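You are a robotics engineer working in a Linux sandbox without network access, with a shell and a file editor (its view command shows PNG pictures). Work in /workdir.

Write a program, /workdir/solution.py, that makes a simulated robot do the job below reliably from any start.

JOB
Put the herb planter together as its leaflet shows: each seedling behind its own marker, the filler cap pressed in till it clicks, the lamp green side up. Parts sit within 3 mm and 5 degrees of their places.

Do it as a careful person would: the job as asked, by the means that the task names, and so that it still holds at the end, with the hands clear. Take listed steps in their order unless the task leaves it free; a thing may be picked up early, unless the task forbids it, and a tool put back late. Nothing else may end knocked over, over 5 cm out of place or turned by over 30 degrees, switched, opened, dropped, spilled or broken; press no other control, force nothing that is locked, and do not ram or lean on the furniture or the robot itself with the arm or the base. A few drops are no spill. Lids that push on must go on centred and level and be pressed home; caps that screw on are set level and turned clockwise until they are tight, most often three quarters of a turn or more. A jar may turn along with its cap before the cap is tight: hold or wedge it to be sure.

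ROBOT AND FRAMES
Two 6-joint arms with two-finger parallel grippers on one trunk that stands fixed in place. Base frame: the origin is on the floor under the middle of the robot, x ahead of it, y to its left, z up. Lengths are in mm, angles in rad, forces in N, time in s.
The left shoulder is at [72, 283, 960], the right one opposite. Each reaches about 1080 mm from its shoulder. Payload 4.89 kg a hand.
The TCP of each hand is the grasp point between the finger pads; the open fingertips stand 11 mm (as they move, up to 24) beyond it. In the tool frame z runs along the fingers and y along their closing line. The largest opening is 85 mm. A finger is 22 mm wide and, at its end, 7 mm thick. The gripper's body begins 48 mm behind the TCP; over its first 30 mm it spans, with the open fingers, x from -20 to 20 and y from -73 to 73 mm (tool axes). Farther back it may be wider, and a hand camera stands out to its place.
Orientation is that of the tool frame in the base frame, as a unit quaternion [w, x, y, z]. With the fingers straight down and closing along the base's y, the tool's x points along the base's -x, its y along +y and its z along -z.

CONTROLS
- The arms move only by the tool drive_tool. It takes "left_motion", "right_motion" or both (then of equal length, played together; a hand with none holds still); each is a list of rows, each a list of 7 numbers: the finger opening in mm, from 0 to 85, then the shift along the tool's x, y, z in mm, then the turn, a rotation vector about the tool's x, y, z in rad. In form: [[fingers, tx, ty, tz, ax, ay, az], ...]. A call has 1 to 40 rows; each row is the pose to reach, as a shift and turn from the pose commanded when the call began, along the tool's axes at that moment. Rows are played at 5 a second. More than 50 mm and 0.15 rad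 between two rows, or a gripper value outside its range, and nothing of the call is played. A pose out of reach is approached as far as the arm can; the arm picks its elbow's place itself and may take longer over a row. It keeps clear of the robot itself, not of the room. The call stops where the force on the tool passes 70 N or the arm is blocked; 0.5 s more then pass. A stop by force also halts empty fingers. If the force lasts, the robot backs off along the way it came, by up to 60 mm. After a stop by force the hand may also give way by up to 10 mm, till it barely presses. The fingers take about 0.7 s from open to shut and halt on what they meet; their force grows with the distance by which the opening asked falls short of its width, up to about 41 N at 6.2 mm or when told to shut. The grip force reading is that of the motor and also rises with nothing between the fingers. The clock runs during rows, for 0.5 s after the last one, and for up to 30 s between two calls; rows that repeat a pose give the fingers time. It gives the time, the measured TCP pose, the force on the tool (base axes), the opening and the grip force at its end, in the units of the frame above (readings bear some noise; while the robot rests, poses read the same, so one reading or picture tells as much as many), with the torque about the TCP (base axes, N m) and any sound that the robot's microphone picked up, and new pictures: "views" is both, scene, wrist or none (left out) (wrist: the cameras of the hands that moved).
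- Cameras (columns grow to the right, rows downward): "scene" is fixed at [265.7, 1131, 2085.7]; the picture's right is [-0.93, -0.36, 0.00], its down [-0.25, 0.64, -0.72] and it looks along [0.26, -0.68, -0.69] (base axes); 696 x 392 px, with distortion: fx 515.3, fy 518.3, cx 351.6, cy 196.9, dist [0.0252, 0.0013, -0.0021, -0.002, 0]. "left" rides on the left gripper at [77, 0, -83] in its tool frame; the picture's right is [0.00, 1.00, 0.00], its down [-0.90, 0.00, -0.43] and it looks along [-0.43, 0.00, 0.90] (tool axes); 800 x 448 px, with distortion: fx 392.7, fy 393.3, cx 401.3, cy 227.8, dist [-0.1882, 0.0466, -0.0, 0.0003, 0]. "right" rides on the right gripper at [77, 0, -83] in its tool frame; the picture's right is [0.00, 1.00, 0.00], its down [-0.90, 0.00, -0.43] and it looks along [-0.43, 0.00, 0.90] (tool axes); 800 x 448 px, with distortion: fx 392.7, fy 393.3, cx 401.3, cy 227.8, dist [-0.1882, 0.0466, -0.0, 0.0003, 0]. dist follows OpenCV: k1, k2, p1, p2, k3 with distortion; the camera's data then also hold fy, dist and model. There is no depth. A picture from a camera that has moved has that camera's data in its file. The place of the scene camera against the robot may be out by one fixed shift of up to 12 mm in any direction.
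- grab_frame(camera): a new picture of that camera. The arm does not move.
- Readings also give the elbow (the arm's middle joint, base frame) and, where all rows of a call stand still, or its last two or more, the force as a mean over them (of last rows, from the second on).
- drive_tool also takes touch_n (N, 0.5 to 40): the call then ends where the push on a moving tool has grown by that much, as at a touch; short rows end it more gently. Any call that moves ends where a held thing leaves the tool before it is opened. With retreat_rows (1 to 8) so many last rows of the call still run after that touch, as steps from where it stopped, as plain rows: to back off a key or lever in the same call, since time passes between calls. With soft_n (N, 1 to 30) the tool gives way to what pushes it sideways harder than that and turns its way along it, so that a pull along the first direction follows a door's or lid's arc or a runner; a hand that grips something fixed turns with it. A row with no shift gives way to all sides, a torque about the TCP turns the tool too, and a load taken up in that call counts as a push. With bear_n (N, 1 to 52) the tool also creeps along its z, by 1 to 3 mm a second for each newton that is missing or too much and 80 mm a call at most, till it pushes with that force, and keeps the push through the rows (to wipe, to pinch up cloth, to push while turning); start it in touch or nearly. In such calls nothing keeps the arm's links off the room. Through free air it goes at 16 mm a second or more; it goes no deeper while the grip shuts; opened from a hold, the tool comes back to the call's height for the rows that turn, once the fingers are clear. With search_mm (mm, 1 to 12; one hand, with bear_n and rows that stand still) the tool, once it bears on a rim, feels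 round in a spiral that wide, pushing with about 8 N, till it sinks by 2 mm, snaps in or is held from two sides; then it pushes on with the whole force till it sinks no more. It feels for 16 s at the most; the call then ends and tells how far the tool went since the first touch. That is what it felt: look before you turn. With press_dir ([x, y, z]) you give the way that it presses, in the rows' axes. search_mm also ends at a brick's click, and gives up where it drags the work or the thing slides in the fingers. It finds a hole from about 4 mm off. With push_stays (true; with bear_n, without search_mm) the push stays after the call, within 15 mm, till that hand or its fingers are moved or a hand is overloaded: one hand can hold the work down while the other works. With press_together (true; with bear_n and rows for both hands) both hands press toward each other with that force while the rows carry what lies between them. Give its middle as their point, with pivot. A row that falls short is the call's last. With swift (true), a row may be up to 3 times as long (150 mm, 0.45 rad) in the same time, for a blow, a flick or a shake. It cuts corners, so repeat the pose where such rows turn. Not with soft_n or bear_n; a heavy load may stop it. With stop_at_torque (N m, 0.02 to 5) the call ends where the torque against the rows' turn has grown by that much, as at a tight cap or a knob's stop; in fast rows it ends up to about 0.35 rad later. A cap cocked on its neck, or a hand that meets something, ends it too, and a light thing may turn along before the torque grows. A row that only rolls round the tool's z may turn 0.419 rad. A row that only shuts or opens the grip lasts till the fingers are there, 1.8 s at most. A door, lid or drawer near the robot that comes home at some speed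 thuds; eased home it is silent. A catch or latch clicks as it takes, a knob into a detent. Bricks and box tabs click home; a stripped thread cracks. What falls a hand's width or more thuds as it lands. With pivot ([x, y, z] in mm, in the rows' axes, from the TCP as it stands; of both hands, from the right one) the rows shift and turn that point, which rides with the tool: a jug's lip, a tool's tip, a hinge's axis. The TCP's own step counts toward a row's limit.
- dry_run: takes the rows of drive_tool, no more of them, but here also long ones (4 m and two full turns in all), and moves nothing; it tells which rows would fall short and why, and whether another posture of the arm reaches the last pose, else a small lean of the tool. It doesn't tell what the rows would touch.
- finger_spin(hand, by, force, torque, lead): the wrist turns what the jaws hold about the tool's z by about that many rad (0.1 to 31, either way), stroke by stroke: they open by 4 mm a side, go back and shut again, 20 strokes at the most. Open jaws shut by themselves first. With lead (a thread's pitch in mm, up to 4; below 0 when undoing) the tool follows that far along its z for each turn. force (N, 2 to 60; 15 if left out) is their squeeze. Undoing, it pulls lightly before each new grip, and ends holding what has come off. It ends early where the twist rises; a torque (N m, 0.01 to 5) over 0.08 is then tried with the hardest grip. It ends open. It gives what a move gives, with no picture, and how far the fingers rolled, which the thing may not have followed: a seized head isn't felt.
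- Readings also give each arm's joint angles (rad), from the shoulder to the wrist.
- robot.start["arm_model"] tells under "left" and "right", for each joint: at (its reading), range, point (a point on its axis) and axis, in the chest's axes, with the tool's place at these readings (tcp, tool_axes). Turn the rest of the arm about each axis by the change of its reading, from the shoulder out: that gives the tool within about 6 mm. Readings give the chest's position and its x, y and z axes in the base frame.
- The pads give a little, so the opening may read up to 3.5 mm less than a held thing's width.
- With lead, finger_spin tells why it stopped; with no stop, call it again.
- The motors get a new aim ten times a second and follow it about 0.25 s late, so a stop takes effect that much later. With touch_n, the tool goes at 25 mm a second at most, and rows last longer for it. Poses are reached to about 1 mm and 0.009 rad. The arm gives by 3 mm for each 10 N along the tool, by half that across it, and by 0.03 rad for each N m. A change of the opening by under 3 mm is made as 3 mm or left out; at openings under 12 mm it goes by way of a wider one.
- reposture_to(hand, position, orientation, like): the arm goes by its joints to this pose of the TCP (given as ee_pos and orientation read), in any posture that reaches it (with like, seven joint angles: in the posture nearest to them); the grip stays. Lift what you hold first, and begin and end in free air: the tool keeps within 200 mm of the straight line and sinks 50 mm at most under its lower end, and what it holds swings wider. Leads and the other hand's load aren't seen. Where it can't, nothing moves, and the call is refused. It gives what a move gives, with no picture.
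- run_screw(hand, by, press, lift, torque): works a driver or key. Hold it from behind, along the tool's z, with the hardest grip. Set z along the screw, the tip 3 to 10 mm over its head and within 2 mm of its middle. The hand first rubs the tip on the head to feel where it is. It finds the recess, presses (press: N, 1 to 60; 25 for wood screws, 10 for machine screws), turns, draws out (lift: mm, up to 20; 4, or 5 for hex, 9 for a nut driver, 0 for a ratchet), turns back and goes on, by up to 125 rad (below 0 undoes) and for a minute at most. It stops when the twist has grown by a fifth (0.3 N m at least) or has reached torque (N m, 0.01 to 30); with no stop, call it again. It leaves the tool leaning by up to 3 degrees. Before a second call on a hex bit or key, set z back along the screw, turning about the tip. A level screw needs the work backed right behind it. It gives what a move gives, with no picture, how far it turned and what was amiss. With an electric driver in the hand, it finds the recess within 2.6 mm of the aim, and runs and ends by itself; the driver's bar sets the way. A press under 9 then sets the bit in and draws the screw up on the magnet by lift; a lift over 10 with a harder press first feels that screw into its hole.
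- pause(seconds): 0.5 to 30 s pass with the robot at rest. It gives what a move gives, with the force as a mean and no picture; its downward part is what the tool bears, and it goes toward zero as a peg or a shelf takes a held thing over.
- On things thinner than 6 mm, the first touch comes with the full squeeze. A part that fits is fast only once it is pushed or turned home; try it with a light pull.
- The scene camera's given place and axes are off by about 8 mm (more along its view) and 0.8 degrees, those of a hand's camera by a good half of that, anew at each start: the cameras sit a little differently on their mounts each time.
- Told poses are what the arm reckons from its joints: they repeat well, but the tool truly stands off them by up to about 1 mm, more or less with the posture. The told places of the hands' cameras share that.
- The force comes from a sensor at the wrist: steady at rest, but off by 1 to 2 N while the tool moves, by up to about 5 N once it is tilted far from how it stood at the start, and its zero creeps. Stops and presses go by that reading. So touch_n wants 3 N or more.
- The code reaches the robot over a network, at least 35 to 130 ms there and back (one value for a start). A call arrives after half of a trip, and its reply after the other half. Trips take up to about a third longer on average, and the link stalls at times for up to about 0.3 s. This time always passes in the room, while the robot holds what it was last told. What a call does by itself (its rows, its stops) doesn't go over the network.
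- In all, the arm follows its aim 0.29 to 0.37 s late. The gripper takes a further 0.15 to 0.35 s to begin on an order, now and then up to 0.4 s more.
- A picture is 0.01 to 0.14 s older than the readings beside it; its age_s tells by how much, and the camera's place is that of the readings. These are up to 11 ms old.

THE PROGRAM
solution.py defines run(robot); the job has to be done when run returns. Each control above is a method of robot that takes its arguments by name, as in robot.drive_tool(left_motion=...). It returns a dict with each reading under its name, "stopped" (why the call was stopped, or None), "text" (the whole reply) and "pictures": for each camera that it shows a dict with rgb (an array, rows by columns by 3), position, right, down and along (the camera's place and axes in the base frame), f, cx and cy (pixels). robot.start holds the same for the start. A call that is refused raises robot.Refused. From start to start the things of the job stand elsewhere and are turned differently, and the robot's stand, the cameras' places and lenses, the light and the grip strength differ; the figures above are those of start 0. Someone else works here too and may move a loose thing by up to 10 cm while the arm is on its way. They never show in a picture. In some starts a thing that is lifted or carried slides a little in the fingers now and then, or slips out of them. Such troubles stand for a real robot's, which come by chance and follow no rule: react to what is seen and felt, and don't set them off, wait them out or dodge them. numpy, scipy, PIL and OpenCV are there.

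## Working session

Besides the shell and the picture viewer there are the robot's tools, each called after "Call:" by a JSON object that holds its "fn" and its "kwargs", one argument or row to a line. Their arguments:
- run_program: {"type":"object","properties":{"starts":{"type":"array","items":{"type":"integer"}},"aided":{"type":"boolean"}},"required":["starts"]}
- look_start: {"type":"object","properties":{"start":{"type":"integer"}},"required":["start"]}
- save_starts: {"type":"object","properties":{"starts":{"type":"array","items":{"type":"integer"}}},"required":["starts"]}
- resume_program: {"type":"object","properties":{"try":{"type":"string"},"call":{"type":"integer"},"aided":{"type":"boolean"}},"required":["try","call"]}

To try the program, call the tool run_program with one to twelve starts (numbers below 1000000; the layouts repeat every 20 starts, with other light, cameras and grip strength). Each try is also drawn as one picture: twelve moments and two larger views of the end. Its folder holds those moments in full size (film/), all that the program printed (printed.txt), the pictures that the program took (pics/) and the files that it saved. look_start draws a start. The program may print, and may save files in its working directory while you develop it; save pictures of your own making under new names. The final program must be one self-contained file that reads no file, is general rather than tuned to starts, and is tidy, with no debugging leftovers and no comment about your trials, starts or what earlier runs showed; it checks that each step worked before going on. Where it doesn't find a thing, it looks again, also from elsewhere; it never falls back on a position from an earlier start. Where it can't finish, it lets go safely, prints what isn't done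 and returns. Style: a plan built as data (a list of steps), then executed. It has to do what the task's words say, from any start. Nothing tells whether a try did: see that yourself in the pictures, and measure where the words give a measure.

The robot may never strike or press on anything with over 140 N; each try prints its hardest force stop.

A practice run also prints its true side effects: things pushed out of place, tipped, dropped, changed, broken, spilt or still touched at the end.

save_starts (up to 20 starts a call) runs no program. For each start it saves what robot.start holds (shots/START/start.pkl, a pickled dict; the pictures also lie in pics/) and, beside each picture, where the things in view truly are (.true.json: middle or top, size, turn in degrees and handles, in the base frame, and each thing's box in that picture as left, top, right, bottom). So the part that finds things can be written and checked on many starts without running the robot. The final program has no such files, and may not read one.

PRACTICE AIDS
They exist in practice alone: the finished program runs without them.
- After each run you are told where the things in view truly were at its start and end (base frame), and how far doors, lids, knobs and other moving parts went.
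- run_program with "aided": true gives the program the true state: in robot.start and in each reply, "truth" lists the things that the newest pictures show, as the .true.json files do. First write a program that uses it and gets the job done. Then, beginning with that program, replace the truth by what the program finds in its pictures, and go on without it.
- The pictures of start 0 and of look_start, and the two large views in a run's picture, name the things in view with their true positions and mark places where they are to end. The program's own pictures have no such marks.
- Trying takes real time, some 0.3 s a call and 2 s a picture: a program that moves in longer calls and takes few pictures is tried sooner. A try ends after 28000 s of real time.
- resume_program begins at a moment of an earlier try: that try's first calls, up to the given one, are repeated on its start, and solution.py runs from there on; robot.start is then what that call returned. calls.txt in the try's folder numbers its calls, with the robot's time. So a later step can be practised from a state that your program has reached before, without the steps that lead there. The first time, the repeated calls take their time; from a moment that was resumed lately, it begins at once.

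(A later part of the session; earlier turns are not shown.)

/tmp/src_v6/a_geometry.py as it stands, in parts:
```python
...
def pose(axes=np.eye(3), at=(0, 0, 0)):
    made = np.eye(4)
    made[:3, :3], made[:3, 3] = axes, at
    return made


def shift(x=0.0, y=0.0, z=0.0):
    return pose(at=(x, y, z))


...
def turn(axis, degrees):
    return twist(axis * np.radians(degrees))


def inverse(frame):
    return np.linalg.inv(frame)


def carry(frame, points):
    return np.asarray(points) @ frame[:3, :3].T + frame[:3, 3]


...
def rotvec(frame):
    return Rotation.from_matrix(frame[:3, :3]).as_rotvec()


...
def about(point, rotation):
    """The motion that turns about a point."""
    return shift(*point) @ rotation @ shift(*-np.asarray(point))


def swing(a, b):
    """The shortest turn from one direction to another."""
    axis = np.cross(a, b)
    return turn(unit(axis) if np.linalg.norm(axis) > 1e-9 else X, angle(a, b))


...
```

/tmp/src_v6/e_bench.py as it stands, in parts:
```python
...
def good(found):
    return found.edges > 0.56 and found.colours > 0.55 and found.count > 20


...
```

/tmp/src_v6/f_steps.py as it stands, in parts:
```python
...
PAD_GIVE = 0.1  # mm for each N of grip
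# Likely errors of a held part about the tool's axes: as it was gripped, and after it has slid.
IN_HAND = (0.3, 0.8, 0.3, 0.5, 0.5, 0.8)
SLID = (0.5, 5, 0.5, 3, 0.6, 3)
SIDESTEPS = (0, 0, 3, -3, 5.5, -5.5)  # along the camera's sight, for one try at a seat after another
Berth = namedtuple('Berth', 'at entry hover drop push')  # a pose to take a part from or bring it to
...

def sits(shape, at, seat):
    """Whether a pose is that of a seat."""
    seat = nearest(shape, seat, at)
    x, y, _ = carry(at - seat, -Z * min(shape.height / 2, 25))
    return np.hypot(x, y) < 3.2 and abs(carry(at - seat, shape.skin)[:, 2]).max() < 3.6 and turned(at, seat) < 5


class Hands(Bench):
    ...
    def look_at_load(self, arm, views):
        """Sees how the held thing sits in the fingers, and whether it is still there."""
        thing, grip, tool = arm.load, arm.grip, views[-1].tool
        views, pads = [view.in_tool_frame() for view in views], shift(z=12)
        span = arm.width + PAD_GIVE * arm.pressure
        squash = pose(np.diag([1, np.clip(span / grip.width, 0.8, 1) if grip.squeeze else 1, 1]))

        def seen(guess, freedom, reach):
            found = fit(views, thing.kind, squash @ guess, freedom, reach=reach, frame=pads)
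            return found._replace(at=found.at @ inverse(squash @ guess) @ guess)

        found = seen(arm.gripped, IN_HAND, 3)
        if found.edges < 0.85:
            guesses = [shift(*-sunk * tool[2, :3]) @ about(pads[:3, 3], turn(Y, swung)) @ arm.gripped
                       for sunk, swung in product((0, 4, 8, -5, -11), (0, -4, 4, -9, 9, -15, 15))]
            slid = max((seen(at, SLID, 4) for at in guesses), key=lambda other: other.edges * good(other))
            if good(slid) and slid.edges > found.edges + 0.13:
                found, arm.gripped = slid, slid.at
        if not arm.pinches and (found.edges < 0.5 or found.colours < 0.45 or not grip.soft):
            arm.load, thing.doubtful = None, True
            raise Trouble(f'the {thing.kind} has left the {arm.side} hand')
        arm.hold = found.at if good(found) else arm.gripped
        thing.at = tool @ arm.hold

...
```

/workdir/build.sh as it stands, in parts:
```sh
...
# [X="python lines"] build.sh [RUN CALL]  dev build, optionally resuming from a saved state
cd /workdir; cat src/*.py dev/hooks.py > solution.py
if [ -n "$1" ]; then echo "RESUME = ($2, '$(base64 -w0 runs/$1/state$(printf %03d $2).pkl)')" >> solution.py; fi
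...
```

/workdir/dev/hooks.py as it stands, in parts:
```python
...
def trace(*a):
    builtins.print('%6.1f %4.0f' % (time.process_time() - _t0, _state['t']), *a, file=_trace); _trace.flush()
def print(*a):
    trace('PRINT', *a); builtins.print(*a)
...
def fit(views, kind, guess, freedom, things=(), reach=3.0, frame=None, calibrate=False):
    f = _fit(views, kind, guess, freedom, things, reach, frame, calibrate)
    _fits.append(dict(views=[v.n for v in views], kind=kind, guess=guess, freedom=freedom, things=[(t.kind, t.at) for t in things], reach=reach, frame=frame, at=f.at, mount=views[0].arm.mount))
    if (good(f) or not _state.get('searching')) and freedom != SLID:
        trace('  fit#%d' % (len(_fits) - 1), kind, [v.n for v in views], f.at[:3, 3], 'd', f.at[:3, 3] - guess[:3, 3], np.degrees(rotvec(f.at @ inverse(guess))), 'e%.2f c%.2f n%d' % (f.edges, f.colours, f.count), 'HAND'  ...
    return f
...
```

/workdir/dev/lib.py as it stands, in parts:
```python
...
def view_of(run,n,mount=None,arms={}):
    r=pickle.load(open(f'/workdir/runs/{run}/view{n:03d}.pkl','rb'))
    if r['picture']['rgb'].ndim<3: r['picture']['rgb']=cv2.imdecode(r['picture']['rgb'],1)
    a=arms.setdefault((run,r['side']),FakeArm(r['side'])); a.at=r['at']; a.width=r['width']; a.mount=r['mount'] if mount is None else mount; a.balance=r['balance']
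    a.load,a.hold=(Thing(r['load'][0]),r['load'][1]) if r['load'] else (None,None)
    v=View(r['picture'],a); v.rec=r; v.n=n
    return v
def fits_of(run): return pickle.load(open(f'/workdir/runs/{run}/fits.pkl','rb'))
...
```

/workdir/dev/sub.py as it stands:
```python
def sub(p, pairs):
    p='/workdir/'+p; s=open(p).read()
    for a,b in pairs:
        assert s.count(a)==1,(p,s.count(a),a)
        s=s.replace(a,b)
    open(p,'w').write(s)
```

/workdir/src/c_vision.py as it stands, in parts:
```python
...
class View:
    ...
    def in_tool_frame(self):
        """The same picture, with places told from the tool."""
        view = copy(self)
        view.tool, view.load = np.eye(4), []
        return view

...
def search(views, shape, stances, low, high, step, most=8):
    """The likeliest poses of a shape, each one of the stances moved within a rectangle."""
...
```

```bash
cd /workdir; sed -n '/STATE .* sage seedling/,/STATE .* sage marker/p' runs/030_start216/trace.txt | cut -c1-210; grep -n -E "fit#.*seedling" runs/030_start216/trace.txt | tail -14 | cut -c1-200
```

```text
 105.3  516 STATE 141 sage seedling
 106.4  516 FETCH sage seedling [674.61 254.75 825.28] left cost 5.7 ((0, 0, -8), 0, 35, 7) tilt 0 slack 282 roll 3
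 106.5  523 view 70 left [675.  255.4 903.6] call 142
 106.5  523   fit#551 sage seedling [70] [675.06 254.56 825.21] d [ 0.45 -0.2  -0.07] [ 0. -0.  0.] e0.77 c0.86 n49 
 106.6  528   call 144 left {'touch_n': 5} [675.5, 254.3, 833.5] F [-0.4, 0.8, 0.2] w 47.0 46.7 0.1 
 106.6  529   call 145 left {} [675.5, 254.3, 833.5] F [-0.7, 0.8, 0.3] w 47.0 46.7 0.0 
 106.6  529 view 71 left [675.5 254.3 833.5] call 145
 106.6  529   fit#552 sage seedling [71] [675.52 254.24 825.31] d [ 0.46 -0.32  0.09] [-0. -0.  0.] e0.83 c0.90 n62 
 106.7  529   fit#553 sage seedling [70, 71] [675.44 254.34 825.15] d [-0.08  0.1  -0.15] [ 0. -0. -0.] e0.79 c0.89 n112 
 106.7  531   call 146 left {} [675.5, 254.3, 833.5] F [-0.2, 0.4, -0.1] w 38.0 38.0 0.0 
 106.7  533   call 147 left {} [675.5, 254.3, 833.5] F [0.0, 0.6, -0.1] w 34.5 35.0 0.0 
 106.7  534   call 148 left {} [675.5, 254.3, 833.9] F [-0.4, 0.8, 1.1] w 31.5 31.5 1.8 
 106.8  536 view 72 left [674.9 254.8 899.6] call 149
 106.8  536   fit#554 sage seedling [72] [-0.09 -0.46  8.19] d [-0.15 -0.46 -0.16] [ 0.06 -0.22  0.  ] e0.78 c0.98 n52 HAND
 107.7  540 view 73 left [801.7 120.6 950.1] call 150
 107.7  542 view 74 left [801.8 120.9 936.4] call 151
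 107.8  542   fit#590 sage seedling [73, 74] [-0.23 -0.39  8.5 ] d [-0.29 -0.39  0.16] [ 0.08 -0.12  0.  ] e0.84 c0.91 n104 HAND
 108.7  542   fit#626 deck [73, 74] [789.51  48.23 834.94] d [ 0.35 -0.21 -0.23] [ 0.04  0.04 -0.01] e0.98 c0.97 n265 
 108.7  545   call 153 left {'touch_n': 5} [802.8, 120.0, 927.3] F [-0.7, 0.2, 0.0] w 31.5 31.2 1.5 
 108.7  551   call 157 left {'touch_n': 5} [802.1, 120.6, 917.6] F [0.0, -0.1, 0.3] w 31.5 31.2 1.6 
 108.8  555   call 158 left {'touch_n': 5} [802.3, 120.5, 876.3] F [-0.3, -0.2, -0.5] w 31.5 31.2 2.1 
 108.8  557   call 159 left {'touch_n': 5} [802.4, 120.7, 870.5] F [0.1, 0.2, -0.2] w 31.5 31.2 1.5 
 108.8  557 LOWERED sage seedling left 0.0 early 0.0 side [0.16 0.21] tool [-0.  0. -1.] roll -3
 108.8  559   call 160 left {} [802.4, 120.7, 870.5] F [0.1, 0.2, 0.3] w 47.0 47.1 0.0 
 108.8  560 view 75 left [802.2 120.4 940.7] call 161
 108.9  560   fit#627 sage seedling [75] [801.49 120.17 861.43] d [-0.84  0.1  -0.56] [0.15 0.2  0.  ] e0.77 c0.41 n37 
 108.9  560 HUNT sage seedling [802.33 120.07 861.99]
 109.0  566 view 76 left [ 791.1  214.6 1001.7] call 162
 109.1  572 view 77 left [ 783.8  124.6 1004. ] call 163
 109.2  578 view 78 left [ 749.9   40.1 1002. ] call 164
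 109.3  578   fit#628 sage seedling [76, 77, 78] [801.66 120.3  861.31] d [-0.68  0.22 -0.68] [-0.37 -0.42 -0.  ] e0.71 c0.75 n118 
 109.4  578   fit#629 dill seedling [76, 77, 78] [749.86 255.   825.21] d [0.03 0.48 0.42] [-0. -0. -0.] e0.84 c0.99 n165 
 109.5  578   fit#630 mint seedling [76, 77, 78] [824.89 254.69 824.42] d [ 0.08 -0.11 -0.22] [ 0. -0.  0.] e0.72 c0.92 n172 
 109.6  578   fit#631 post [76, 77, 78] [736.61 101.98 762.61] d [ 3.53 -0.5  -0.66] [-0.26  0.   -0.46] e0.95 c0.70 n76 
 109.7  578   fit#632 deck [76, 77, 78] [789.29  48.3  834.87] d [-0.22  0.06 -0.07] [-0.   -0.02  0.  ] e0.98 c0.91 n399 
 109.9  578   fit#633 float [76, 77, 78] [758.28 168.18 861.88] d [-0.34 -0.47  1.03] [-0.04  0.27 -0.  ] e0.86 c0.96 n63 
 110.0  578   fit#634 cup [76, 77, 78] [801.93  48.6  844.93] d [0.65 0.44 0.05] [-0.07  0.39 -0.  ] e0.82 c0.77 n199 
 110.1  578   fit#635 cup [76, 77, 78] [800.54 -23.85 844.95] d [ 0.06 -0.02  0.08] [ 0.12 -0.03  0.  ] e0.84 c0.66 n181 
 110.2  578   fit#636 cup [76, 77, 78] [801.9  121.08 844.87] d [-0.19  0.92  0.  ] [-0.54 -0.01 -0.  ] e0.78 c0.83 n169 
 110.2  578 HUNTED sage seedling [801.66 120.3  861.31] [-0.01  0.01  1.  ] []
 110.2  578   TRUTH sage seedling [802.0, 121.0, 850.0] tilt 0 yaw -106.0 mine [801.88 120.1  827.31] 0
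 110.2  578 STATE 164 dill seedling
 111.1  578 FETCH dill seedling [749.86 255.   825.21] left cost 6.3 ((0, 0, -8), 0, 35, 7) tilt 0 slack 209 roll 3
 111.2  585 view 79 left [750.7 255.2 903.3] call 165
 111.2  585   fit#637 dill seedling [79] [750.31 254.47 825.45] d [ 0.46 -0.53  0.23] [ 0. -0. -0.] e0.82 c0.97 n51 
 111.2  590   call 167 left {'touch_n': 5} [750.4, 254.2, 834.2] F [-0.4, 0.2, 1.1] w 47.0 47.1 0.1 
 111.3  591   call 168 left {} [750.4, 254.2, 834.2] F [-0.3, -0.1, 1.0] w 47.0 47.1 0.1 
 111.3  591 view 80 left [750.4 254.2 834.2] call 168
 111.3  591   fit#638 dill seedling [80] [750.44 254.42 825.31] d [ 0.12 -0.05 -0.13] [-0.   -0.01  0.  ] e0.86 c0.90 n62 
 111.4  591   fit#639 dill seedling [79, 80] [750.39 254.43 825.34] d [-0.05  0.01  0.02] [ 0.   -0.01 -0.  ] e0.85 c0.94 n113 
 111.4  593   call 169 left {} [750.4, 254.2, 834.2] F [-0.1, 0.0, 0.7] w 38.0 38.0 0.1 
 111.4  595   call 170 left {} [750.4, 254.2, 834.3] F [-0.6, 0.2, 0.5] w 34.5 34.6 1.0 
 111.4  597   call 171 left {} [750.4, 254.2, 834.5] F [-0.5, 0.3, 1.4] w 31.5 31.9 1.2 
 111.4  599 view 81 left [750.2 254.2 900.2] call 172
 111.5  599   fit#640 dill seedling [81] [ 0.1  -0.43  8.96] d [ 0.07 -0.43  0.1 ] [-0.2  -0.99  0.  ] e0.85 c0.90 n53 HAND
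 112.3  605 view 82 left [801.3  48.7 950.7] call 173
 112.4  606 view 83 left [801.5  48.4 937.2] call 174
 112.5  606   fit#676 dill seedling [82, 83] [-0.43 -0.5   9.12] d [-0.46 -0.5   0.26] [-0.27  0.02  0.  ] e0.87 c0.91 n104 HAND
 112.6  606   fit#677 deck [82, 83] [789.17  48.27 835.02] d [-0.11 -0.03  0.15] [ 0.04 -0.   -0.04] e0.92 c0.88 n158 
 112.6  607 view 84 left [801.4  48.5 936.7] call 175
 112.7  607   fit#678 dill seedling [82, 84] [-0.48 -0.46  9.19] d [-0.51 -0.46  0.32] [-0.27  0.01  0.  ] e0.89 c0.91 n106 HAND
 112.8  607   fit#679 deck [82, 84] [789.17  48.3  835.04] d [-0.    0.03  0.02] [0.04 0.   0.01] e0.91 c0.88 n157 
 112.8  610   call 177 left {'touch_n': 5} [801.0, 48.8, 928.0] F [-0.9, 0.0, -0.2] w 31.5 31.9 1.1 
 112.8  614   call 179 left {'touch_n': 5} [801.3, 48.6, 918.8] F [-0.1, 0.1, -0.2] w 31.5 31.9 1.1 
 112.8  617   call 180 left {'touch_n': 5} [801.4, 48.8, 877.1] F [0.0, -0.3, -0.2] w 31.5 31.9 1.8 
 112.8  619   call 181 left {'touch_n': 5} [801.7, 48.8, 870.9] F [-0.3, -0.2, -0.3] w 31.5 31.9 1.1 
 112.8  619 LOWERED dill seedling left -0.3 early 0.0 side [ 0.52 -0.05] tool [ 0. -0. -1.] roll -28
 112.8  621   call 182 left {} [801.7, 48.8, 870.9] F [-0.5, 0.0, 0.2] w 47.0 46.7 0.1 
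 112.8  623 view 85 left [801.6  48.7 940.7] call 183
 112.9  623   fit#680 dill seedling [85] [801.39  49.21 862.93] d [0.22 1.06 0.89] [-0.34  0.14  0.  ] e0.90 c0.63 n36 
 112.9  623 STATE 183 mint seedling
 113.8  623 FETCH mint seedling [824.89 254.69 824.42] left cost 6.8 ((0, 0, -8), 0, 35, 7) tilt 0 slack 136 roll 2
 113.9  628 view 86 left [825.  255.3 902.7] call 184
 113.9  628   fit#681 mint seedling [86] [825.19 254.56 824.38] d [ 0.3  -0.13 -0.04] [-0. -0.  0.] e0.74 c0.97 n50 
 113.9  633   call 186 left {'touch_n': 5} [825.3, 254.3, 832.8] F [-0.6, 0.3, -0.1] w 47.0 46.7 0.1 
 113.9  634   call 187 left {} [825.3, 254.3, 833.0] F [-0.7, 0.3, -0.1] w 47.0 46.7 0.1 
 114.0  634 view 87 left [825.3 254.3 833. ] call 187
 114.0  634   fit#682 mint seedling [87] [825.23 254.59 825.06] d [0.04 0.03 0.68] [-0.   -0.01 -0.  ] e0.90 c0.82 n62 
 114.1  634   fit#683 mint seedling [86, 87] [825.08 254.57 825.28] d [-0.15 -0.03  0.23] [-0.01 -0.01  0.  ] e0.83 c0.89 n112 
 114.1  636   call 188 left {} [825.3, 254.3, 833.0] F [-0.6, 0.1, -0.1] w 38.0 37.6 0.1 
 114.1  638   call 189 left {} [825.3, 254.2, 833.0] F [-0.8, 0.6, 0.1] w 34.5 35.0 0.1 
 114.1  640   call 190 left {} [825.3, 254.2, 833.3] F [-0.5, 0.6, 0.7] w 31.5 31.5 1.8 
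 114.1  642   call 191 left {} [825.0, 254.6, 898.9] F [-0.4, 0.0, 0.0] w 31.5 31.5 1.9 {'stopped': 'stopped in row 4 (left hand): the held thing left the tool; the commanded pose is now the measured one'}
 114.1  642 PRINT mint seedling: the left arm was stopped in row 4 (left hand): the held thing left the tool; the commanded pose is now the measured one
 114.1  644   call 192 left {} [825.1, 254.6, 898.8] F [-0.2, 0.0, 0.0] w 31.5 31.5 1.9 
 114.2  644 view 88 left [825.1 254.6 898.8] call 193
 114.2  644   fit#684 mint seedling [88] [ 0.67 -0.66  8.68] d [ 0.47 -0.66  0.96] [-0.05 -0.59 -0.  ] e0.62 c0.90 n53 HAND
 114.6  644   SLIDE mint seedling [ 1.95 -0.52  3.33] [ 0.03 -8.85  0.  ]
 114.6  644 STATE 193 mint seedling
 115.0  651 view 89 left [802.  -19.7 952.1] call 194
 115.0  652 view 90 left [802.2 -19.6 938.5] call 195
 115.1  652   fit#720 mint seedling [89, 90] [ 3.07 -0.64 10.59] d [ 0.26 -0.17 -0.54] [-0.    0.14 -0.  ] e0.86 c0.63 n88 HAND
 115.2  652   fit#721 deck [89, 90] [789.93  48.3  835.23] d [ 0.76 -0.    0.19] [-0.01  0.02  0.01] e0.89 c0.92 n167 
 115.2  655   call 197 left {'touch_n': 5} [802.8, -19.9, 929.1] F [-0.7, -0.1, -0.2] w 31.5 31.5 1.3 
 115.2  661   call 201 left {'touch_n': 5} [803.0, -19.7, 919.6] F [-0.8, 0.2, 0.7] w 31.5 31.5 1.9 
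 115.3  664   call 202 left {'touch_n': 5} [802.8, -19.3, 877.7] F [-0.3, 0.6, 0.4] w 31.5 31.5 1.6 
 115.3  666   call 203 left {'touch_n': 5} [803.0, -19.1, 872.9] F [-0.4, 0.1, 2.8] w 31.5 31.2 2.2 
 115.3  666 LOWERED mint seedling left 0.7 early 0.0 side [0.1  0.37] tool [-0.08 -0.13 -0.99] roll 78
 115.3  668   call 204 left {} [802.8, -19.1, 872.0] F [-0.4, 0.0, 0.8] w 47.0 47.1 0.1 
 115.3  670 view 91 left [808.1  -9.9 941.3] call 205
 115.4  670   fit#722 mint seedling [91] [799.29 -26.28 861.73] d [-1.8  -2.45 -0.51] [ 0.14 -0.13 -0.  ] e0.81 c0.70 n36 
 115.4  670 STATE 205 sage marker
604: 187.7 1126   fit#910 dill seedling [146, 147, 148] [803.13  45.93 861.37] d [ 0.37 -0.57 -0.69] [ 0.05  0.13 -0.  ] e0.60 c0.78 n120 
620: 197.7 1157   fit#917 mint seedling [149, 150, 151] [799.6  -28.66 860.25] d [ 0.17 -0.02 -0.27] [-1.53  0.66 -0.09] e0.72 c0.74 n110 
624: 198.3 1157   fit#921 sage seedling [149, 150, 151] [802.63 118.52 860.34] d [ 0.01 -0.08 -0.68] [-0.25 -0.19 -0.  ] e0.64 c0.62 n94 
625: 198.4 1157   fit#922 dill seedling [149, 150, 151] [803.01  45.95 861.29] d [ 0.65 -0.52 -0.5 ] [ 0.03 -0.03  0.  ] e0.66 c0.69 n121 
641: 208.2 1187   fit#929 mint seedling [152, 153, 154] [799.6  -28.8  860.01] d [ 0.   -0.14 -0.23] [ 0.63 -1.06  0.08] e0.71 c0.66 n110 
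645: 208.7 1187   fit#933 sage seedling [152, 153, 154] [802.76 118.27 860.37] d [-0.3  -0.43 -0.5 ] [-0.58 -0.17 -0.  ] e0.58 c0.70 n97 
646: 208.8 1187   fit#934 dill seedling [152, 153, 154] [803.18  45.71 861.31] d [ 0.42 -0.86 -0.33] [-0.07  0.17 -0.  ] e0.56 c0.72 n121 
662: 218.5 1218   fit#941 mint seedling [155, 156, 157] [799.66 -28.75 860.52] d [0.06 0.04 0.5 ] [1.3  1.01 0.04] e0.72 c0.78 n109 
666: 219.1 1218   fit#945 sage seedling [155, 156, 157] [802.99 118.51 860.02] d [ 0.31 -0.06 -1.01] [-0.26 -0.14 -0.  ] e0.60 c0.62 n92 
667: 219.2 1218   fit#946 dill seedling [155, 156, 157] [803.17  46.37 860.54] d [ 0.77 -0.07 -1.2 ] [ 0.1  -0.34  0.  ] e0.72 c0.78 n118 
683: 229.2 1248   fit#953 mint seedling [158, 159, 160] [799.72 -28.65 860.33] d [ 0.06  0.1  -0.19] [-1.01 -0.37 -0.04] e0.73 c0.77 n109 
687: 229.8 1248   fit#957 sage seedling [158, 159, 160] [802.84 117.95 861.  ] d [ 0.11 -0.65  0.07] [-0.68 -0.23 -0.  ] e0.56 c0.65 n96 
688: 229.9 1248   fit#958 dill seedling [158, 159, 160] [803.16  46.02 861.34] d [ 0.68 -0.45 -0.3 ] [ 0.21 -0.04  0.  ] e0.69 c0.72 n121 
704: 240.0 1279   fit#965 mint seedling [161, 162, 163] [799.82 -28.68 859.94] d [ 0.09 -0.02 -0.39] [-0.99  0.09 -0.05] e0.70 c0.83 n111 
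```

```bash
cd /workdir/dev; python sf.py 030_start216 683:87 684 720:90 722 678:84 680
```

```text
(no output)
```

View /workdir/v/sf.png

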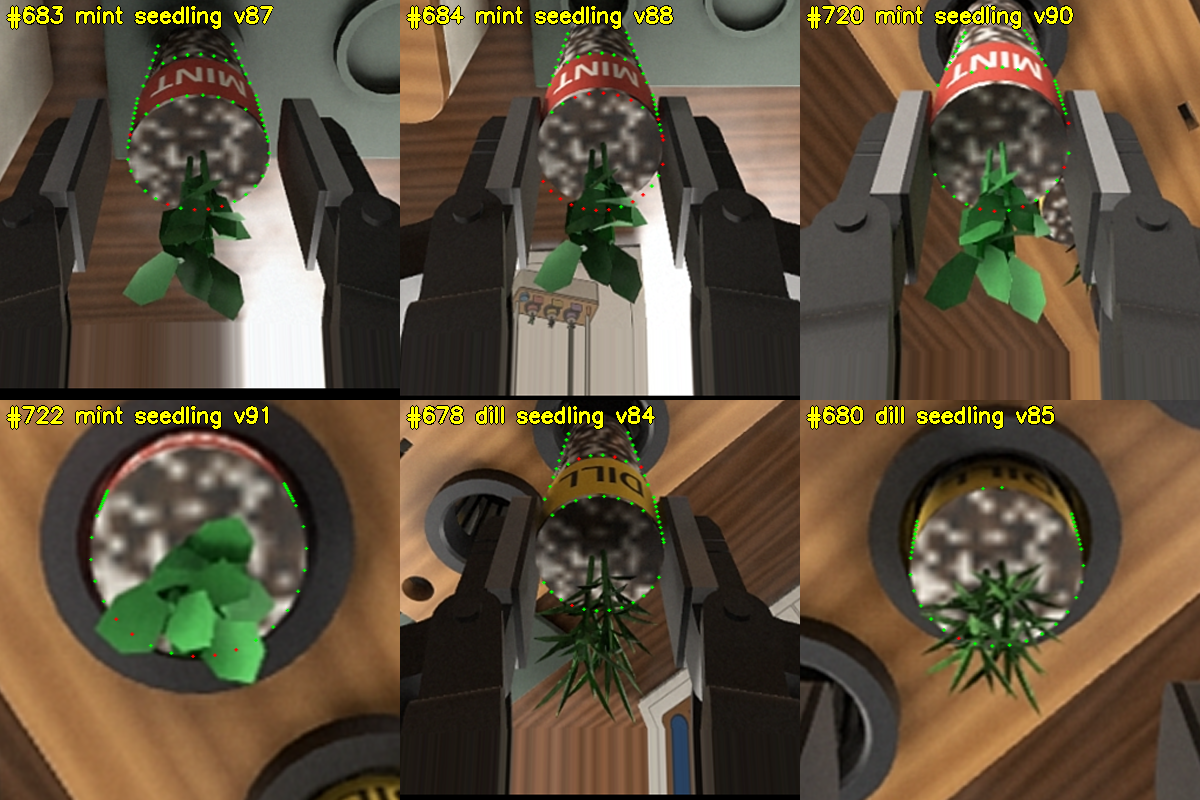

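```bash
cd /workdir/dev; cat > t20.py <<'EOF'
import lib
from lib import *
def hyps(run,n,show=6):
    f=fits_of(run)[n]; vs=[view_of(run,k,f['mount']) for k in f['views']]; tool=vs[-1].tool; vs=[v.in_tool_frame() for v in vs]
    sq=pose(np.diag([1,np.linalg.norm(f['guess'][1,:3]),1])); g=inverse(sq)@f['guess']; pads=shift(z=12)
    def seen(guess,fr,reach):
        r=fit(vs,f['kind'],sq@guess,fr,reach=reach,frame=pads); return r._replace(at=r.at@inverse(sq@guess)@guess)
    def s(r):
        m=r.at@inverse(g); return 'e%.2f c%.2f m%.2f '%(r.edges,r.colours,r.edges*r.colours)+str(carry(m,(0,0,12))-(0,0,12))+' %.1f'%np.degrees(rotvec(m))[1]
    print(run,n,f['kind'],'base',s(seen(g,IN_HAND,3)))
    rs=[seen(shift(*-sunk*tool[2,:3])@about(pads[:3,3],turn(Y,sw))@g,SLID,4) for sunk,sw in product((0,4,8,-5,-11),(0,-4,4,-9,9,-15,15))]
    for r in sorted(rs,key=lambda r:-r.edges*r.colours)[:show]: print('    ',s(r))
    print('   by e',s(max(rs,key=lambda r:r.edges*good(r))))
if __name__=='__main__':
    for a in sys.argv[1:]: run,n=a.split(':'); hyps(run,int(n))
EOF
python t20.py 030_start216:684 030_start216:554 030_start216:640; grep -B1 -H SLIDE ../runs/0[23]*/trace.txt | grep -v "^--" | cut -c9-190
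```

```text
030_start216 684 mint seedling base e0.62 c0.90 m0.56 [ 0.42 -0.66  0.96] -0.6
     e0.78 c0.98 m0.77 [-0.92 -0.37  5.05] -3.0
     e0.77 c0.98 m0.75 [-0.91 -0.39  5.04] -3.0
     e0.83 c0.90 m0.75 [-0.3  -0.5   4.52] -1.6
     e0.83 c0.90 m0.74 [-0.92 -0.47  4.85] 0.2
     e0.82 c0.90 m0.74 [-2.5   0.12  8.25] -1.3
     e0.80 c0.90 m0.72 [-1.03 -0.48  4.95] -0.0
   by e e0.84 c0.63 m0.53 [ 1.95 -0.52  3.33] -8.9
030_start216 554 sage seedling base e0.78 c0.98 m0.76 [-0.16 -0.47 -0.16] -0.2
     e0.84 c0.98 m0.82 [-0.13 -0.43 -0.38] -0.4
     e0.80 c0.98 m0.78 [ 0.19 -0.35 -0.33] -2.6
     e0.79 c0.98 m0.77 [-3.15 -0.12  6.49] 1.9
     e0.78 c0.98 m0.76 [-0.2  -0.47 -0.13] -0.3
     e0.82 c0.90 m0.74 [-0.8  -0.31  1.34] 0.2
     e0.80 c0.90 m0.72 [-1.55 -0.17  3.66] 0.1
   by e e0.84 c0.98 m0.82 [-0.13 -0.43 -0.38] -0.4
030_start216 640 dill seedling base e0.85 c0.90 m0.76 [ 0.02 -0.42  0.1 ] -1.0
     e0.82 c0.98 m0.80 [-0.49 -0.17  0.13] -1.2
     e0.85 c0.90 m0.76 [-0.55 -0.23  0.79] -0.6
     e0.78 c0.98 m0.76 [ 1.91 -0.63 -5.21] -2.5
     e0.83 c0.90 m0.75 [-0.15 -0.38  0.24] -1.0
     e0.83 c0.90 m0.75 [-0.49 -0.29  0.53] -0.6
     e0.82 c0.90 m0.74 [-0.79 -0.14  1.26] -0.5
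   by e e0.85 c0.90 m0.76 [-0.55 -0.23  0.79] -0.6
022_start100/trace.txt- 157.0  940   fit#1339 dill marker [132, 133] [-0.44 -1.3   7.43] d [-0.43 -1.3   0.52] [-0.15  0.48  0.02] e0.51 c0.67 n140 HAND
022_start100/trace.txt: 157.9  940   SLIDE dill marker [-2.79 -0.83  8.59] [0.45 0.46 0.08]
022_start119/trace.txt-  50.5  352   fit#388 sage seedling [48] [-0.39  0.23  8.8 ] d [-0.27  0.23  0.16] [ 0.17 -1.01  0.  ] e0.66 c0.98 n45 HAND
022_start119/trace.txt:  51.0  352   SLIDE sage seedling [-1.52  0.26  2.13] [ 0.2  -0.48  0.  ]
029_start201/trace.txt-1884.8 2444   fit#1599 cup [276] [-32.92   0.84  36.86] d [0.06 0.84 0.5 ] [-0.04  0.07 -0.07] e0.32 c0.90 n35 HAND
029_start201/trace.txt:1885.2 2444   SLIDE cup [-6.47  0.27  4.38] [-0.07  1.07 -0.1 ]
029_start201/trace.txt-5693.5 7305   fit#4447 cup [773] [-32.63   0.7   37.66] d [-0.1   0.7   0.36] [-0.01 -0.13 -0.01] e0.42 c0.90 n32 HAND
029_start201/trace.txt:5694.0 7305   SLIDE cup [-2.95  0.27  3.45] [-0.07 -1.19 -0.13]
029_start213/trace.txt-  66.1  608   fit#744 mint marker [89] [ 0.19 -0.3   7.17] d [-0.32 -0.3   0.44] [ 0.01 -0.53  0.03] e0.75 c0.67 n60 HAND
029_start213/trace.txt:  66.6  608   SLIDE mint marker [-1.31 -0.2   2.13] [ 0.13 -0.63  0.08]
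029_start216/trace.txt-  51.3  254   fit#108 deck [36, 37] [-0.15 34.06 12.62] d [-0.33 -0.34 -0.17] [-0.55 -0.85  0.01] e0.37 c0.71 n153 HAND
029_start216/trace.txt:  52.5  254   SLIDE deck [-0.31 -1.2   3.94] [ 0.47 -0.17  0.17]
030_start201/trace.txt-  55.5  269   fit#150 cup [39] [-0.29 -0.4   8.42] d [-0.22 -0.4   0.27] [-0.38  0.43 -0.  ] e0.57 c0.92 n73 HAND
030_start201/trace.txt:  56.0  269   SLIDE cup [ 0.18 -0.66  0.  ] [-0.94  0.31 -0.03]
030_start216/trace.txt-  84.5  311   fit#207 deck [42] [-0.06 33.83 14.74] d [ 0.15 -0.57  1.9 ] [-0.05 -1.4  -0.27] e0.42 c0.97 n76 HAND
030_start216/trace.txt:  85.2  311   SLIDE deck [-0.09 -1.21  5.1 ] [ 1.06 -0.02  0.11]
030_start216/trace.txt- 114.2  644   fit#684 mint seedling [88] [ 0.67 -0.66  8.68] d [ 0.47 -0.66  0.96] [-0.05 -0.59 -0.  ] e0.62 c0.90 n53 HAND
030_start216/trace.txt: 114.6  644   SLIDE mint seedling [ 1.95 -0.52  3.33] [ 0.03 -8.85  0.  ]
030_start216/trace.txt- 118.3  769   fit#741 mint marker [107, 108] [-0.32 -0.3   6.03] d [-0.59 -0.3  -0.16] [0.01 0.22 0.04] e0.48 c0.39 n118 HAND
030_start216/trace.txt: 119.3  769   SLIDE mint marker [-1.65 -0.26  9.18] [0.09 1.75 0.2 ]
```

```bash
cd /workdir; PYTHONPATH=dev python3 - <<'EOF'
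from sub import sub
sub('src/f_steps.py',[("""# Likely errors of a held part about the tool's axes: as it was gripped, and after it has slid.
IN_HAND = (0.3, 0.8, 0.3, 0.5, 0.5, 0.8)
SLID = (0.5, 5, 0.5, 3, 0.6, 3)
""","""IN_HAND = (0.3, 0.8, 0.3, 0.5, 0.5, 0.8)  # likely errors of a held part as it was gripped
# How it may have slid since, the commoner way first: how far sunk, how far swung, and likely errors.
SLIDES = [((2.5, 5, 8, 11, -3, -7, -11), (0,), (0.4, 1.2, 0.3, 0.6, 0.6, 1.5)),
          ((0, 6, -6), (-5, 5, -10, 10, -16, 16), (0.5, 4, 0.5, 2, 0.6, 3))]
"""),
("""def sits(shape, at, seat):
""","""def seen_in_hand(views, kind, gripped, squash):
    \"\"\"A held part's fit in the tool's frame, and whether it has slid from the pose it was gripped in.\"\"\"
    down, pads = -views[-1].tool[2, :3], 12 * Z
    views, frame = [view.in_tool_frame() for view in views], shift(*pads) @ swing(Z, down * [1, 0, 1])

    def seen(guess, freedom):
        found = fit(views, kind, squash @ guess, freedom, frame=frame)
        return found._replace(at=found.at @ inverse(squash @ guess) @ guess)

    def merit(found):
        return found.edges + 0.4 * found.colours

    best = first = seen(gripped, IN_HAND)
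    for depths, swings, freedom in SLIDES:
        if best.edges < 0.82:
            fits = [seen(shift(*sunk * down) @ about(pads, turn(Y, swung)) @ gripped, freedom)
                    for sunk, swung in product(depths, swings)]
            best = max([best] + [found for found in fits if good(found) and merit(found) > merit(best) + 0.13],
                       key=merit)
    return best, best is not first


def sits(shape, at, seat):
"""),
("""        views, pads = [view.in_tool_frame() for view in views], shift(z=12)
""",""),
("""
        def seen(guess, freedom, reach):
            found = fit(views, thing.kind, squash @ guess, freedom, reach=reach, frame=pads)
            return found._replace(at=found.at @ inverse(squash @ guess) @ guess)

        found = seen(arm.gripped, IN_HAND, 3)
        if found.edges < 0.85:
            guesses = [shift(*-sunk * tool[2, :3]) @ about(pads[:3, 3], turn(Y, swung)) @ arm.gripped
                       for sunk, swung in product((0, 4, 8, -5, -11), (0, -4, 4, -9, 9, -15, 15))]
            slid = max((seen(at, SLID, 4) for at in guesses), key=lambda other: other.edges * good(other))
            if good(slid) and slid.edges > found.edges + 0.13:
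                found, arm.gripped = slid, slid.at
""","""        found, slid = seen_in_hand(views, thing.kind, arm.gripped, squash)
        if slid:
            arm.gripped = found.at
""")])
sub('dev/hooks.py',[("and freedom != SLID:","and freedom not in [s[2] for s in SLIDES]:"),(" + 'SLID' * (freedom == SLID)","")])
EOF
cd dev; cat > t21.py <<'EOF'
from lib import *
import re
cv2.setNumThreads(1)
for run in sys.argv[1:]:
    F=fits_of(run); n=0; low=[]
    for l in open(f'../runs/{run}/trace.txt'):
        m=re.search(r'fit#(\d+).*HAND',l)
        if not m or n>70: continue
        n+=1; f=F[int(m[1])]; vs=[view_of(run,k,f['mount']) for k in f['views']]
        sq=pose(np.diag([1,np.linalg.norm(f['guess'][1,:3]),1])); g=inverse(sq)@f['guess']
        r,slid=seen_in_hand(vs,f['kind'],g,sq); mm=r.at@inverse(g)
        if slid or not good(r): print(run,m[1],f['kind'],f['views'],re.search(r'e0\S+ c\S+',l)[0],'->','SLID' if slid else 'poor','e%.2f c%.2f'%(r.edges,r.colours),carry(mm,(0,0,12))-(0,0,12),'%.1f'%np.degrees(rotvec(mm))[1],'down',-vs[-1].tool[2,:3],flush=True)
    print(run,n,'fits')
EOF
export OMP_NUM_THREADS=1; (timeout 550 python t21.py 030_start216 030_start201 029_start202 029_start204 029_start209 029_start213 > /tmp/a.txt 2>&1 &  timeout 550 python t21.py 022_start100 022_start101 022_start102 022_start119 029_start216 029_start201 > /tmp/b.txt 2>&1; wait); cat /tmp/a.txt /tmp/b.txt
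```

```text
030_start216 207 deck [42] e0.42 c0.97 -> SLID e0.92 c0.97 [-0.11 -1.23  5.2 ] -0.0 down [-0.    0.01  1.  ]
030_start216 684 mint seedling [88] e0.62 c0.90 -> SLID e0.81 c0.90 [-0.17 -0.49  4.38] -1.2 down [-0.  0.  1.]
030_start216 741 mint marker [107, 108] e0.48 c0.39 -> SLID e0.96 c0.79 [-1.01 -0.36  8.3 ] 1.4 down [-0.  0.  1.]
030_start216 32 fits
030_start201 341 cup [52] e0.69 c0.34 -> poor e0.69 c0.34 [-0.28 -0.66  0.51] -0.3 down [ 0.17 -0.    0.98]
030_start201 37 fits
029_start202 586 mint seedling [66] e0.76 c0.98 -> SLID e0.82 c0.98 [ 0.14 -0.18 -0.28] -1.6 down [0. 0. 1.]
029_start202 37 fits
029_start204 442 sage seedling [56, 57] e0.70 c0.99 -> SLID e0.84 c0.99 [ 0.64 -0.14  0.12] -1.7 down [-0.01 -0.01  1.  ]
029_start204 37 fits
029_start209 308 cup [43] e0.76 c0.51 -> poor e0.77 c0.51 [-0.3  -0.86  0.88] -0.1 down [ 0.18 -0.    0.98]
029_start209 40 fits
029_start213 744 mint marker [89] e0.75 c0.67 -> SLID e0.78 c0.98 [ 0.24 -0.22  2.73] -6.4 down [-0.03 -0.01  1.  ]
029_start213 38 fits
022_start100 94 deck [24] e0.09 c0.77 -> poor e0.09 c0.77 [-0.01  0.   -0.05] -0.0 down [ 0. -0.  1.]
022_start100 130 deck [25, 26] e0.10 c0.86 -> poor e0.09 c0.86 [ 0.36  0.22 -0.46] 0.4 down [ 0. -0.  1.]
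022_start100 891 cup [88, 89] e0.72 c0.31 -> SLID e0.78 c0.59 [ 0.18 -0.89  2.72] 3.4 down [0.52 0.01 0.85]
022_start100 928 cup [88, 90] e0.74 c0.31 -> poor e0.75 c0.31 [ 0.34 -0.93  0.7 ] 0.7 down [ 0.51 -0.    0.86]
022_start100 1339 dill marker [132, 133] e0.51 c0.67 -> SLID e0.97 c0.87 [-0.4  -1.24  5.  ] 0.8 down [-0.01  0.01  1.  ]
022_start100 55 fits
022_start101 39 fits
022_start102 38 fits
022_start119 34 fits
029_start216 108 deck [36, 37] e0.37 c0.71 -> SLID e0.79 c0.67 [-0.31 -1.2   3.94] -0.2 down [0. 0. 1.]
029_start216 6 fits
029_start201 330 cup [54] e0.63 c0.26 -> poor e0.61 c0.28 [ 0.03 -0.67  0.38] -0.8 down [ 0.17 -0.01  0.99]
029_start201 370 cup [61] e0.14 c0.41 -> poor e0.15 c0.41 [-0.1   0.1  -0.18] -0.3 down [ 0.17 -0.    0.98]
029_start201 406 cup [62, 63] e0.25 c0.28 -> poor e0.25 c0.22 [-0.36  0.3  -0.91] -0.2 down [ 0.17 -0.    0.99]
029_start201 565 cup [95] e0.30 c0.85 -> poor e0.27 c0.85 [ 0.44 -0.21  0.42] 0.9 down [-0.85  0.    0.53]
029_start201 715 cup [120] e0.29 c0.85 -> poor e0.22 c0.85 [0.22 0.32 0.19] 0.4 down [-0.86  0.    0.51]
029_start201 864 cup [145] e0.38 c0.70 -> poor e0.37 c0.70 [-0.34  0.84  0.4 ] 0.7 down [-0.87  0.    0.5 ]
029_start201 1014 cup [170] e0.46 c0.85 -> poor e0.41 c0.85 [ 0.02 -0.51  0.21] 0.3 down [-0.86  0.    0.51]
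029_start201 1161 cup [195] e0.35 c0.85 -> poor e0.39 c0.85 [-0.24  0.32  0.36] 0.3 down [-0.86 -0.    0.51]
029_start201 1306 cup [223] e0.27 c0.90 -> poor e0.26 c0.90 [ 0.58  0.48 -0.01] 0.1 down [-0.87 -0.    0.5 ]
029_start201 1451 cup [248] e0.35 c0.85 -> poor e0.36 c0.85 [ 0.23 -0.49 -0.03] 0.0 down [-0.87 -0.    0.5 ]
029_start201 1599 cup [276] e0.32 c0.90 -> poor e0.36 c0.90 [-0.06  0.81  0.19] 0.3 down [-0.87  0.    0.5 ]
029_start201 1710 cup [292] e0.34 c0.85 -> poor e0.33 c0.85 [ 0.52 -0.4   0.28] 0.9 down [-0.85  0.    0.52]
029_start201 1857 cup [320] e0.28 c0.90 -> poor e0.33 c0.90 [0.85 0.56 0.  ] -0.0 down [-0.86  0.    0.51]
029_start201 2002 cup [345] e0.44 c0.85 -> poor e0.47 c0.85 [-0.69 -0.46  0.19] 0.4 down [-0.87  0.    0.5 ]
029_start201 2150 cup [376] e0.33 c0.85 -> poor e0.31 c0.85 [ 0.7  -0.49  0.64] 1.4 down [-0.84 -0.    0.54]
029_start201 2257 cup [392] e0.30 c0.85 -> poor e0.33 c0.90 [-0.73  0.66  0.2 ] -0.0 down [-0.87  0.02  0.5 ]
029_start201 2402 cup [417] e0.30 c0.85 -> poor e0.30 c0.85 [-0.45  0.02  0.33] 0.3 down [-0.86 -0.01  0.51]
029_start201 2546 cup [442] e0.31 c0.90 -> poor e0.37 c0.90 [0.55 0.52 0.  ] 0.2 down [-0.86  0.    0.51]
029_start201 2695 cup [467] e0.39 c0.85 -> poor e0.32 c0.85 [-0.11  0.48  0.38] 0.0 down [-0.86 -0.    0.51]
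029_start201 2843 cup [492] e0.33 c0.85 -> poor e0.35 c0.85 [-0.5  -0.29  0.19] 0.6 down [-0.86 -0.01  0.51]
029_start201 2995 cup [517] e0.28 c0.85 -> poor e0.30 c0.85 [ 0.   -0.16  0.17] -0.1 down [-0.86 -0.01  0.51]
029_start201 3142 cup [542] e0.31 c0.85 -> poor e0.30 c0.85 [0.05 0.06 0.04] 0.1 down [-0.86 -0.    0.5 ]
029_start201 3284 cup [567] e0.22 c0.90 -> poor e0.26 c0.90 [-0.16  0.13  0.13] 0.3 down [-0.86 -0.    0.51]
029_start201 3432 cup [592] e0.39 c0.90 -> poor e0.36 c0.85 [ 0.11 -0.33  0.13] 0.6 down [-0.86 -0.01  0.51]
029_start201 3578 cup [617] e0.34 c0.90 -> poor e0.38 c0.85 [-0.51  0.78  0.46] 0.6 down [-0.86 -0.    0.51]
029_start201 3725 cup [645] e0.32 c0.85 -> poor e0.36 c0.85 [-0.22  0.88 -0.  ] 0.3 down [-0.86  0.03  0.51]
029_start201 3865 cup [670] e0.40 c0.35 -> poor e0.38 c0.35 [-0.5  -0.34  0.25] -0.1 down [-0.87 -0.    0.49]
029_start201 4014 cup [698] e0.31 c0.90 -> poor e0.28 c0.90 [-0.06  0.3   0.78] 0.5 down [-0.86 -0.01  0.5 ]
029_start201 4156 cup [723] e0.38 c0.85 -> poor e0.41 c0.85 [-0.79 -0.31  0.42] 0.5 down [-0.86 -0.01  0.5 ]
029_start201 4298 cup [748] e0.31 c0.85 -> poor e0.35 c0.85 [-0.4   0.12  0.21] 0.3 down [-0.87 -0.    0.5 ]
029_start201 4447 cup [773] e0.42 c0.90 -> poor e0.44 c0.90 [0.13 0.65 0.27] -0.1 down [-0.86 -0.02  0.5 ]
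029_start201 4595 cup [798] e0.31 c0.85 -> poor e0.37 c0.85 [-0.57  0.7   0.33] 0.3 down [-0.86  0.    0.51]
029_start201 4739 cup [823] e0.28 c0.70 -> poor e0.31 c0.70 [-0.06 -0.2   0.29] 0.5 down [-0.87 -0.    0.5 ]
029_start201 4884 cup [848] e0.39 c0.85 -> poor e0.36 c0.85 [-0.   -0.25  0.1 ] 0.4 down [-0.86 -0.02  0.51]
029_start201 5031 cup [873] e0.27 c0.85 -> poor e0.25 c0.85 [ 0.03 -0.38  0.04] 0.5 down [-0.86 -0.01  0.51]
029_start201 5172 cup [898] e0.43 c0.85 -> poor e0.24 c0.85 [-0.24  0.23  0.34] 0.6 down [-0.86 -0.01  0.51]
029_start201 5314 cup [923] e0.34 c0.85 -> poor e0.30 c0.85 [0.25 0.1  0.2 ] 0.1 down [-0.86 -0.02  0.51]
029_start201 5460 cup [948] e0.22 c0.85 -> poor e0.23 c0.85 [-0.95  0.32  0.53] 0.4 down [-0.86 -0.01  0.5 ]
029_start201 47 fits
```

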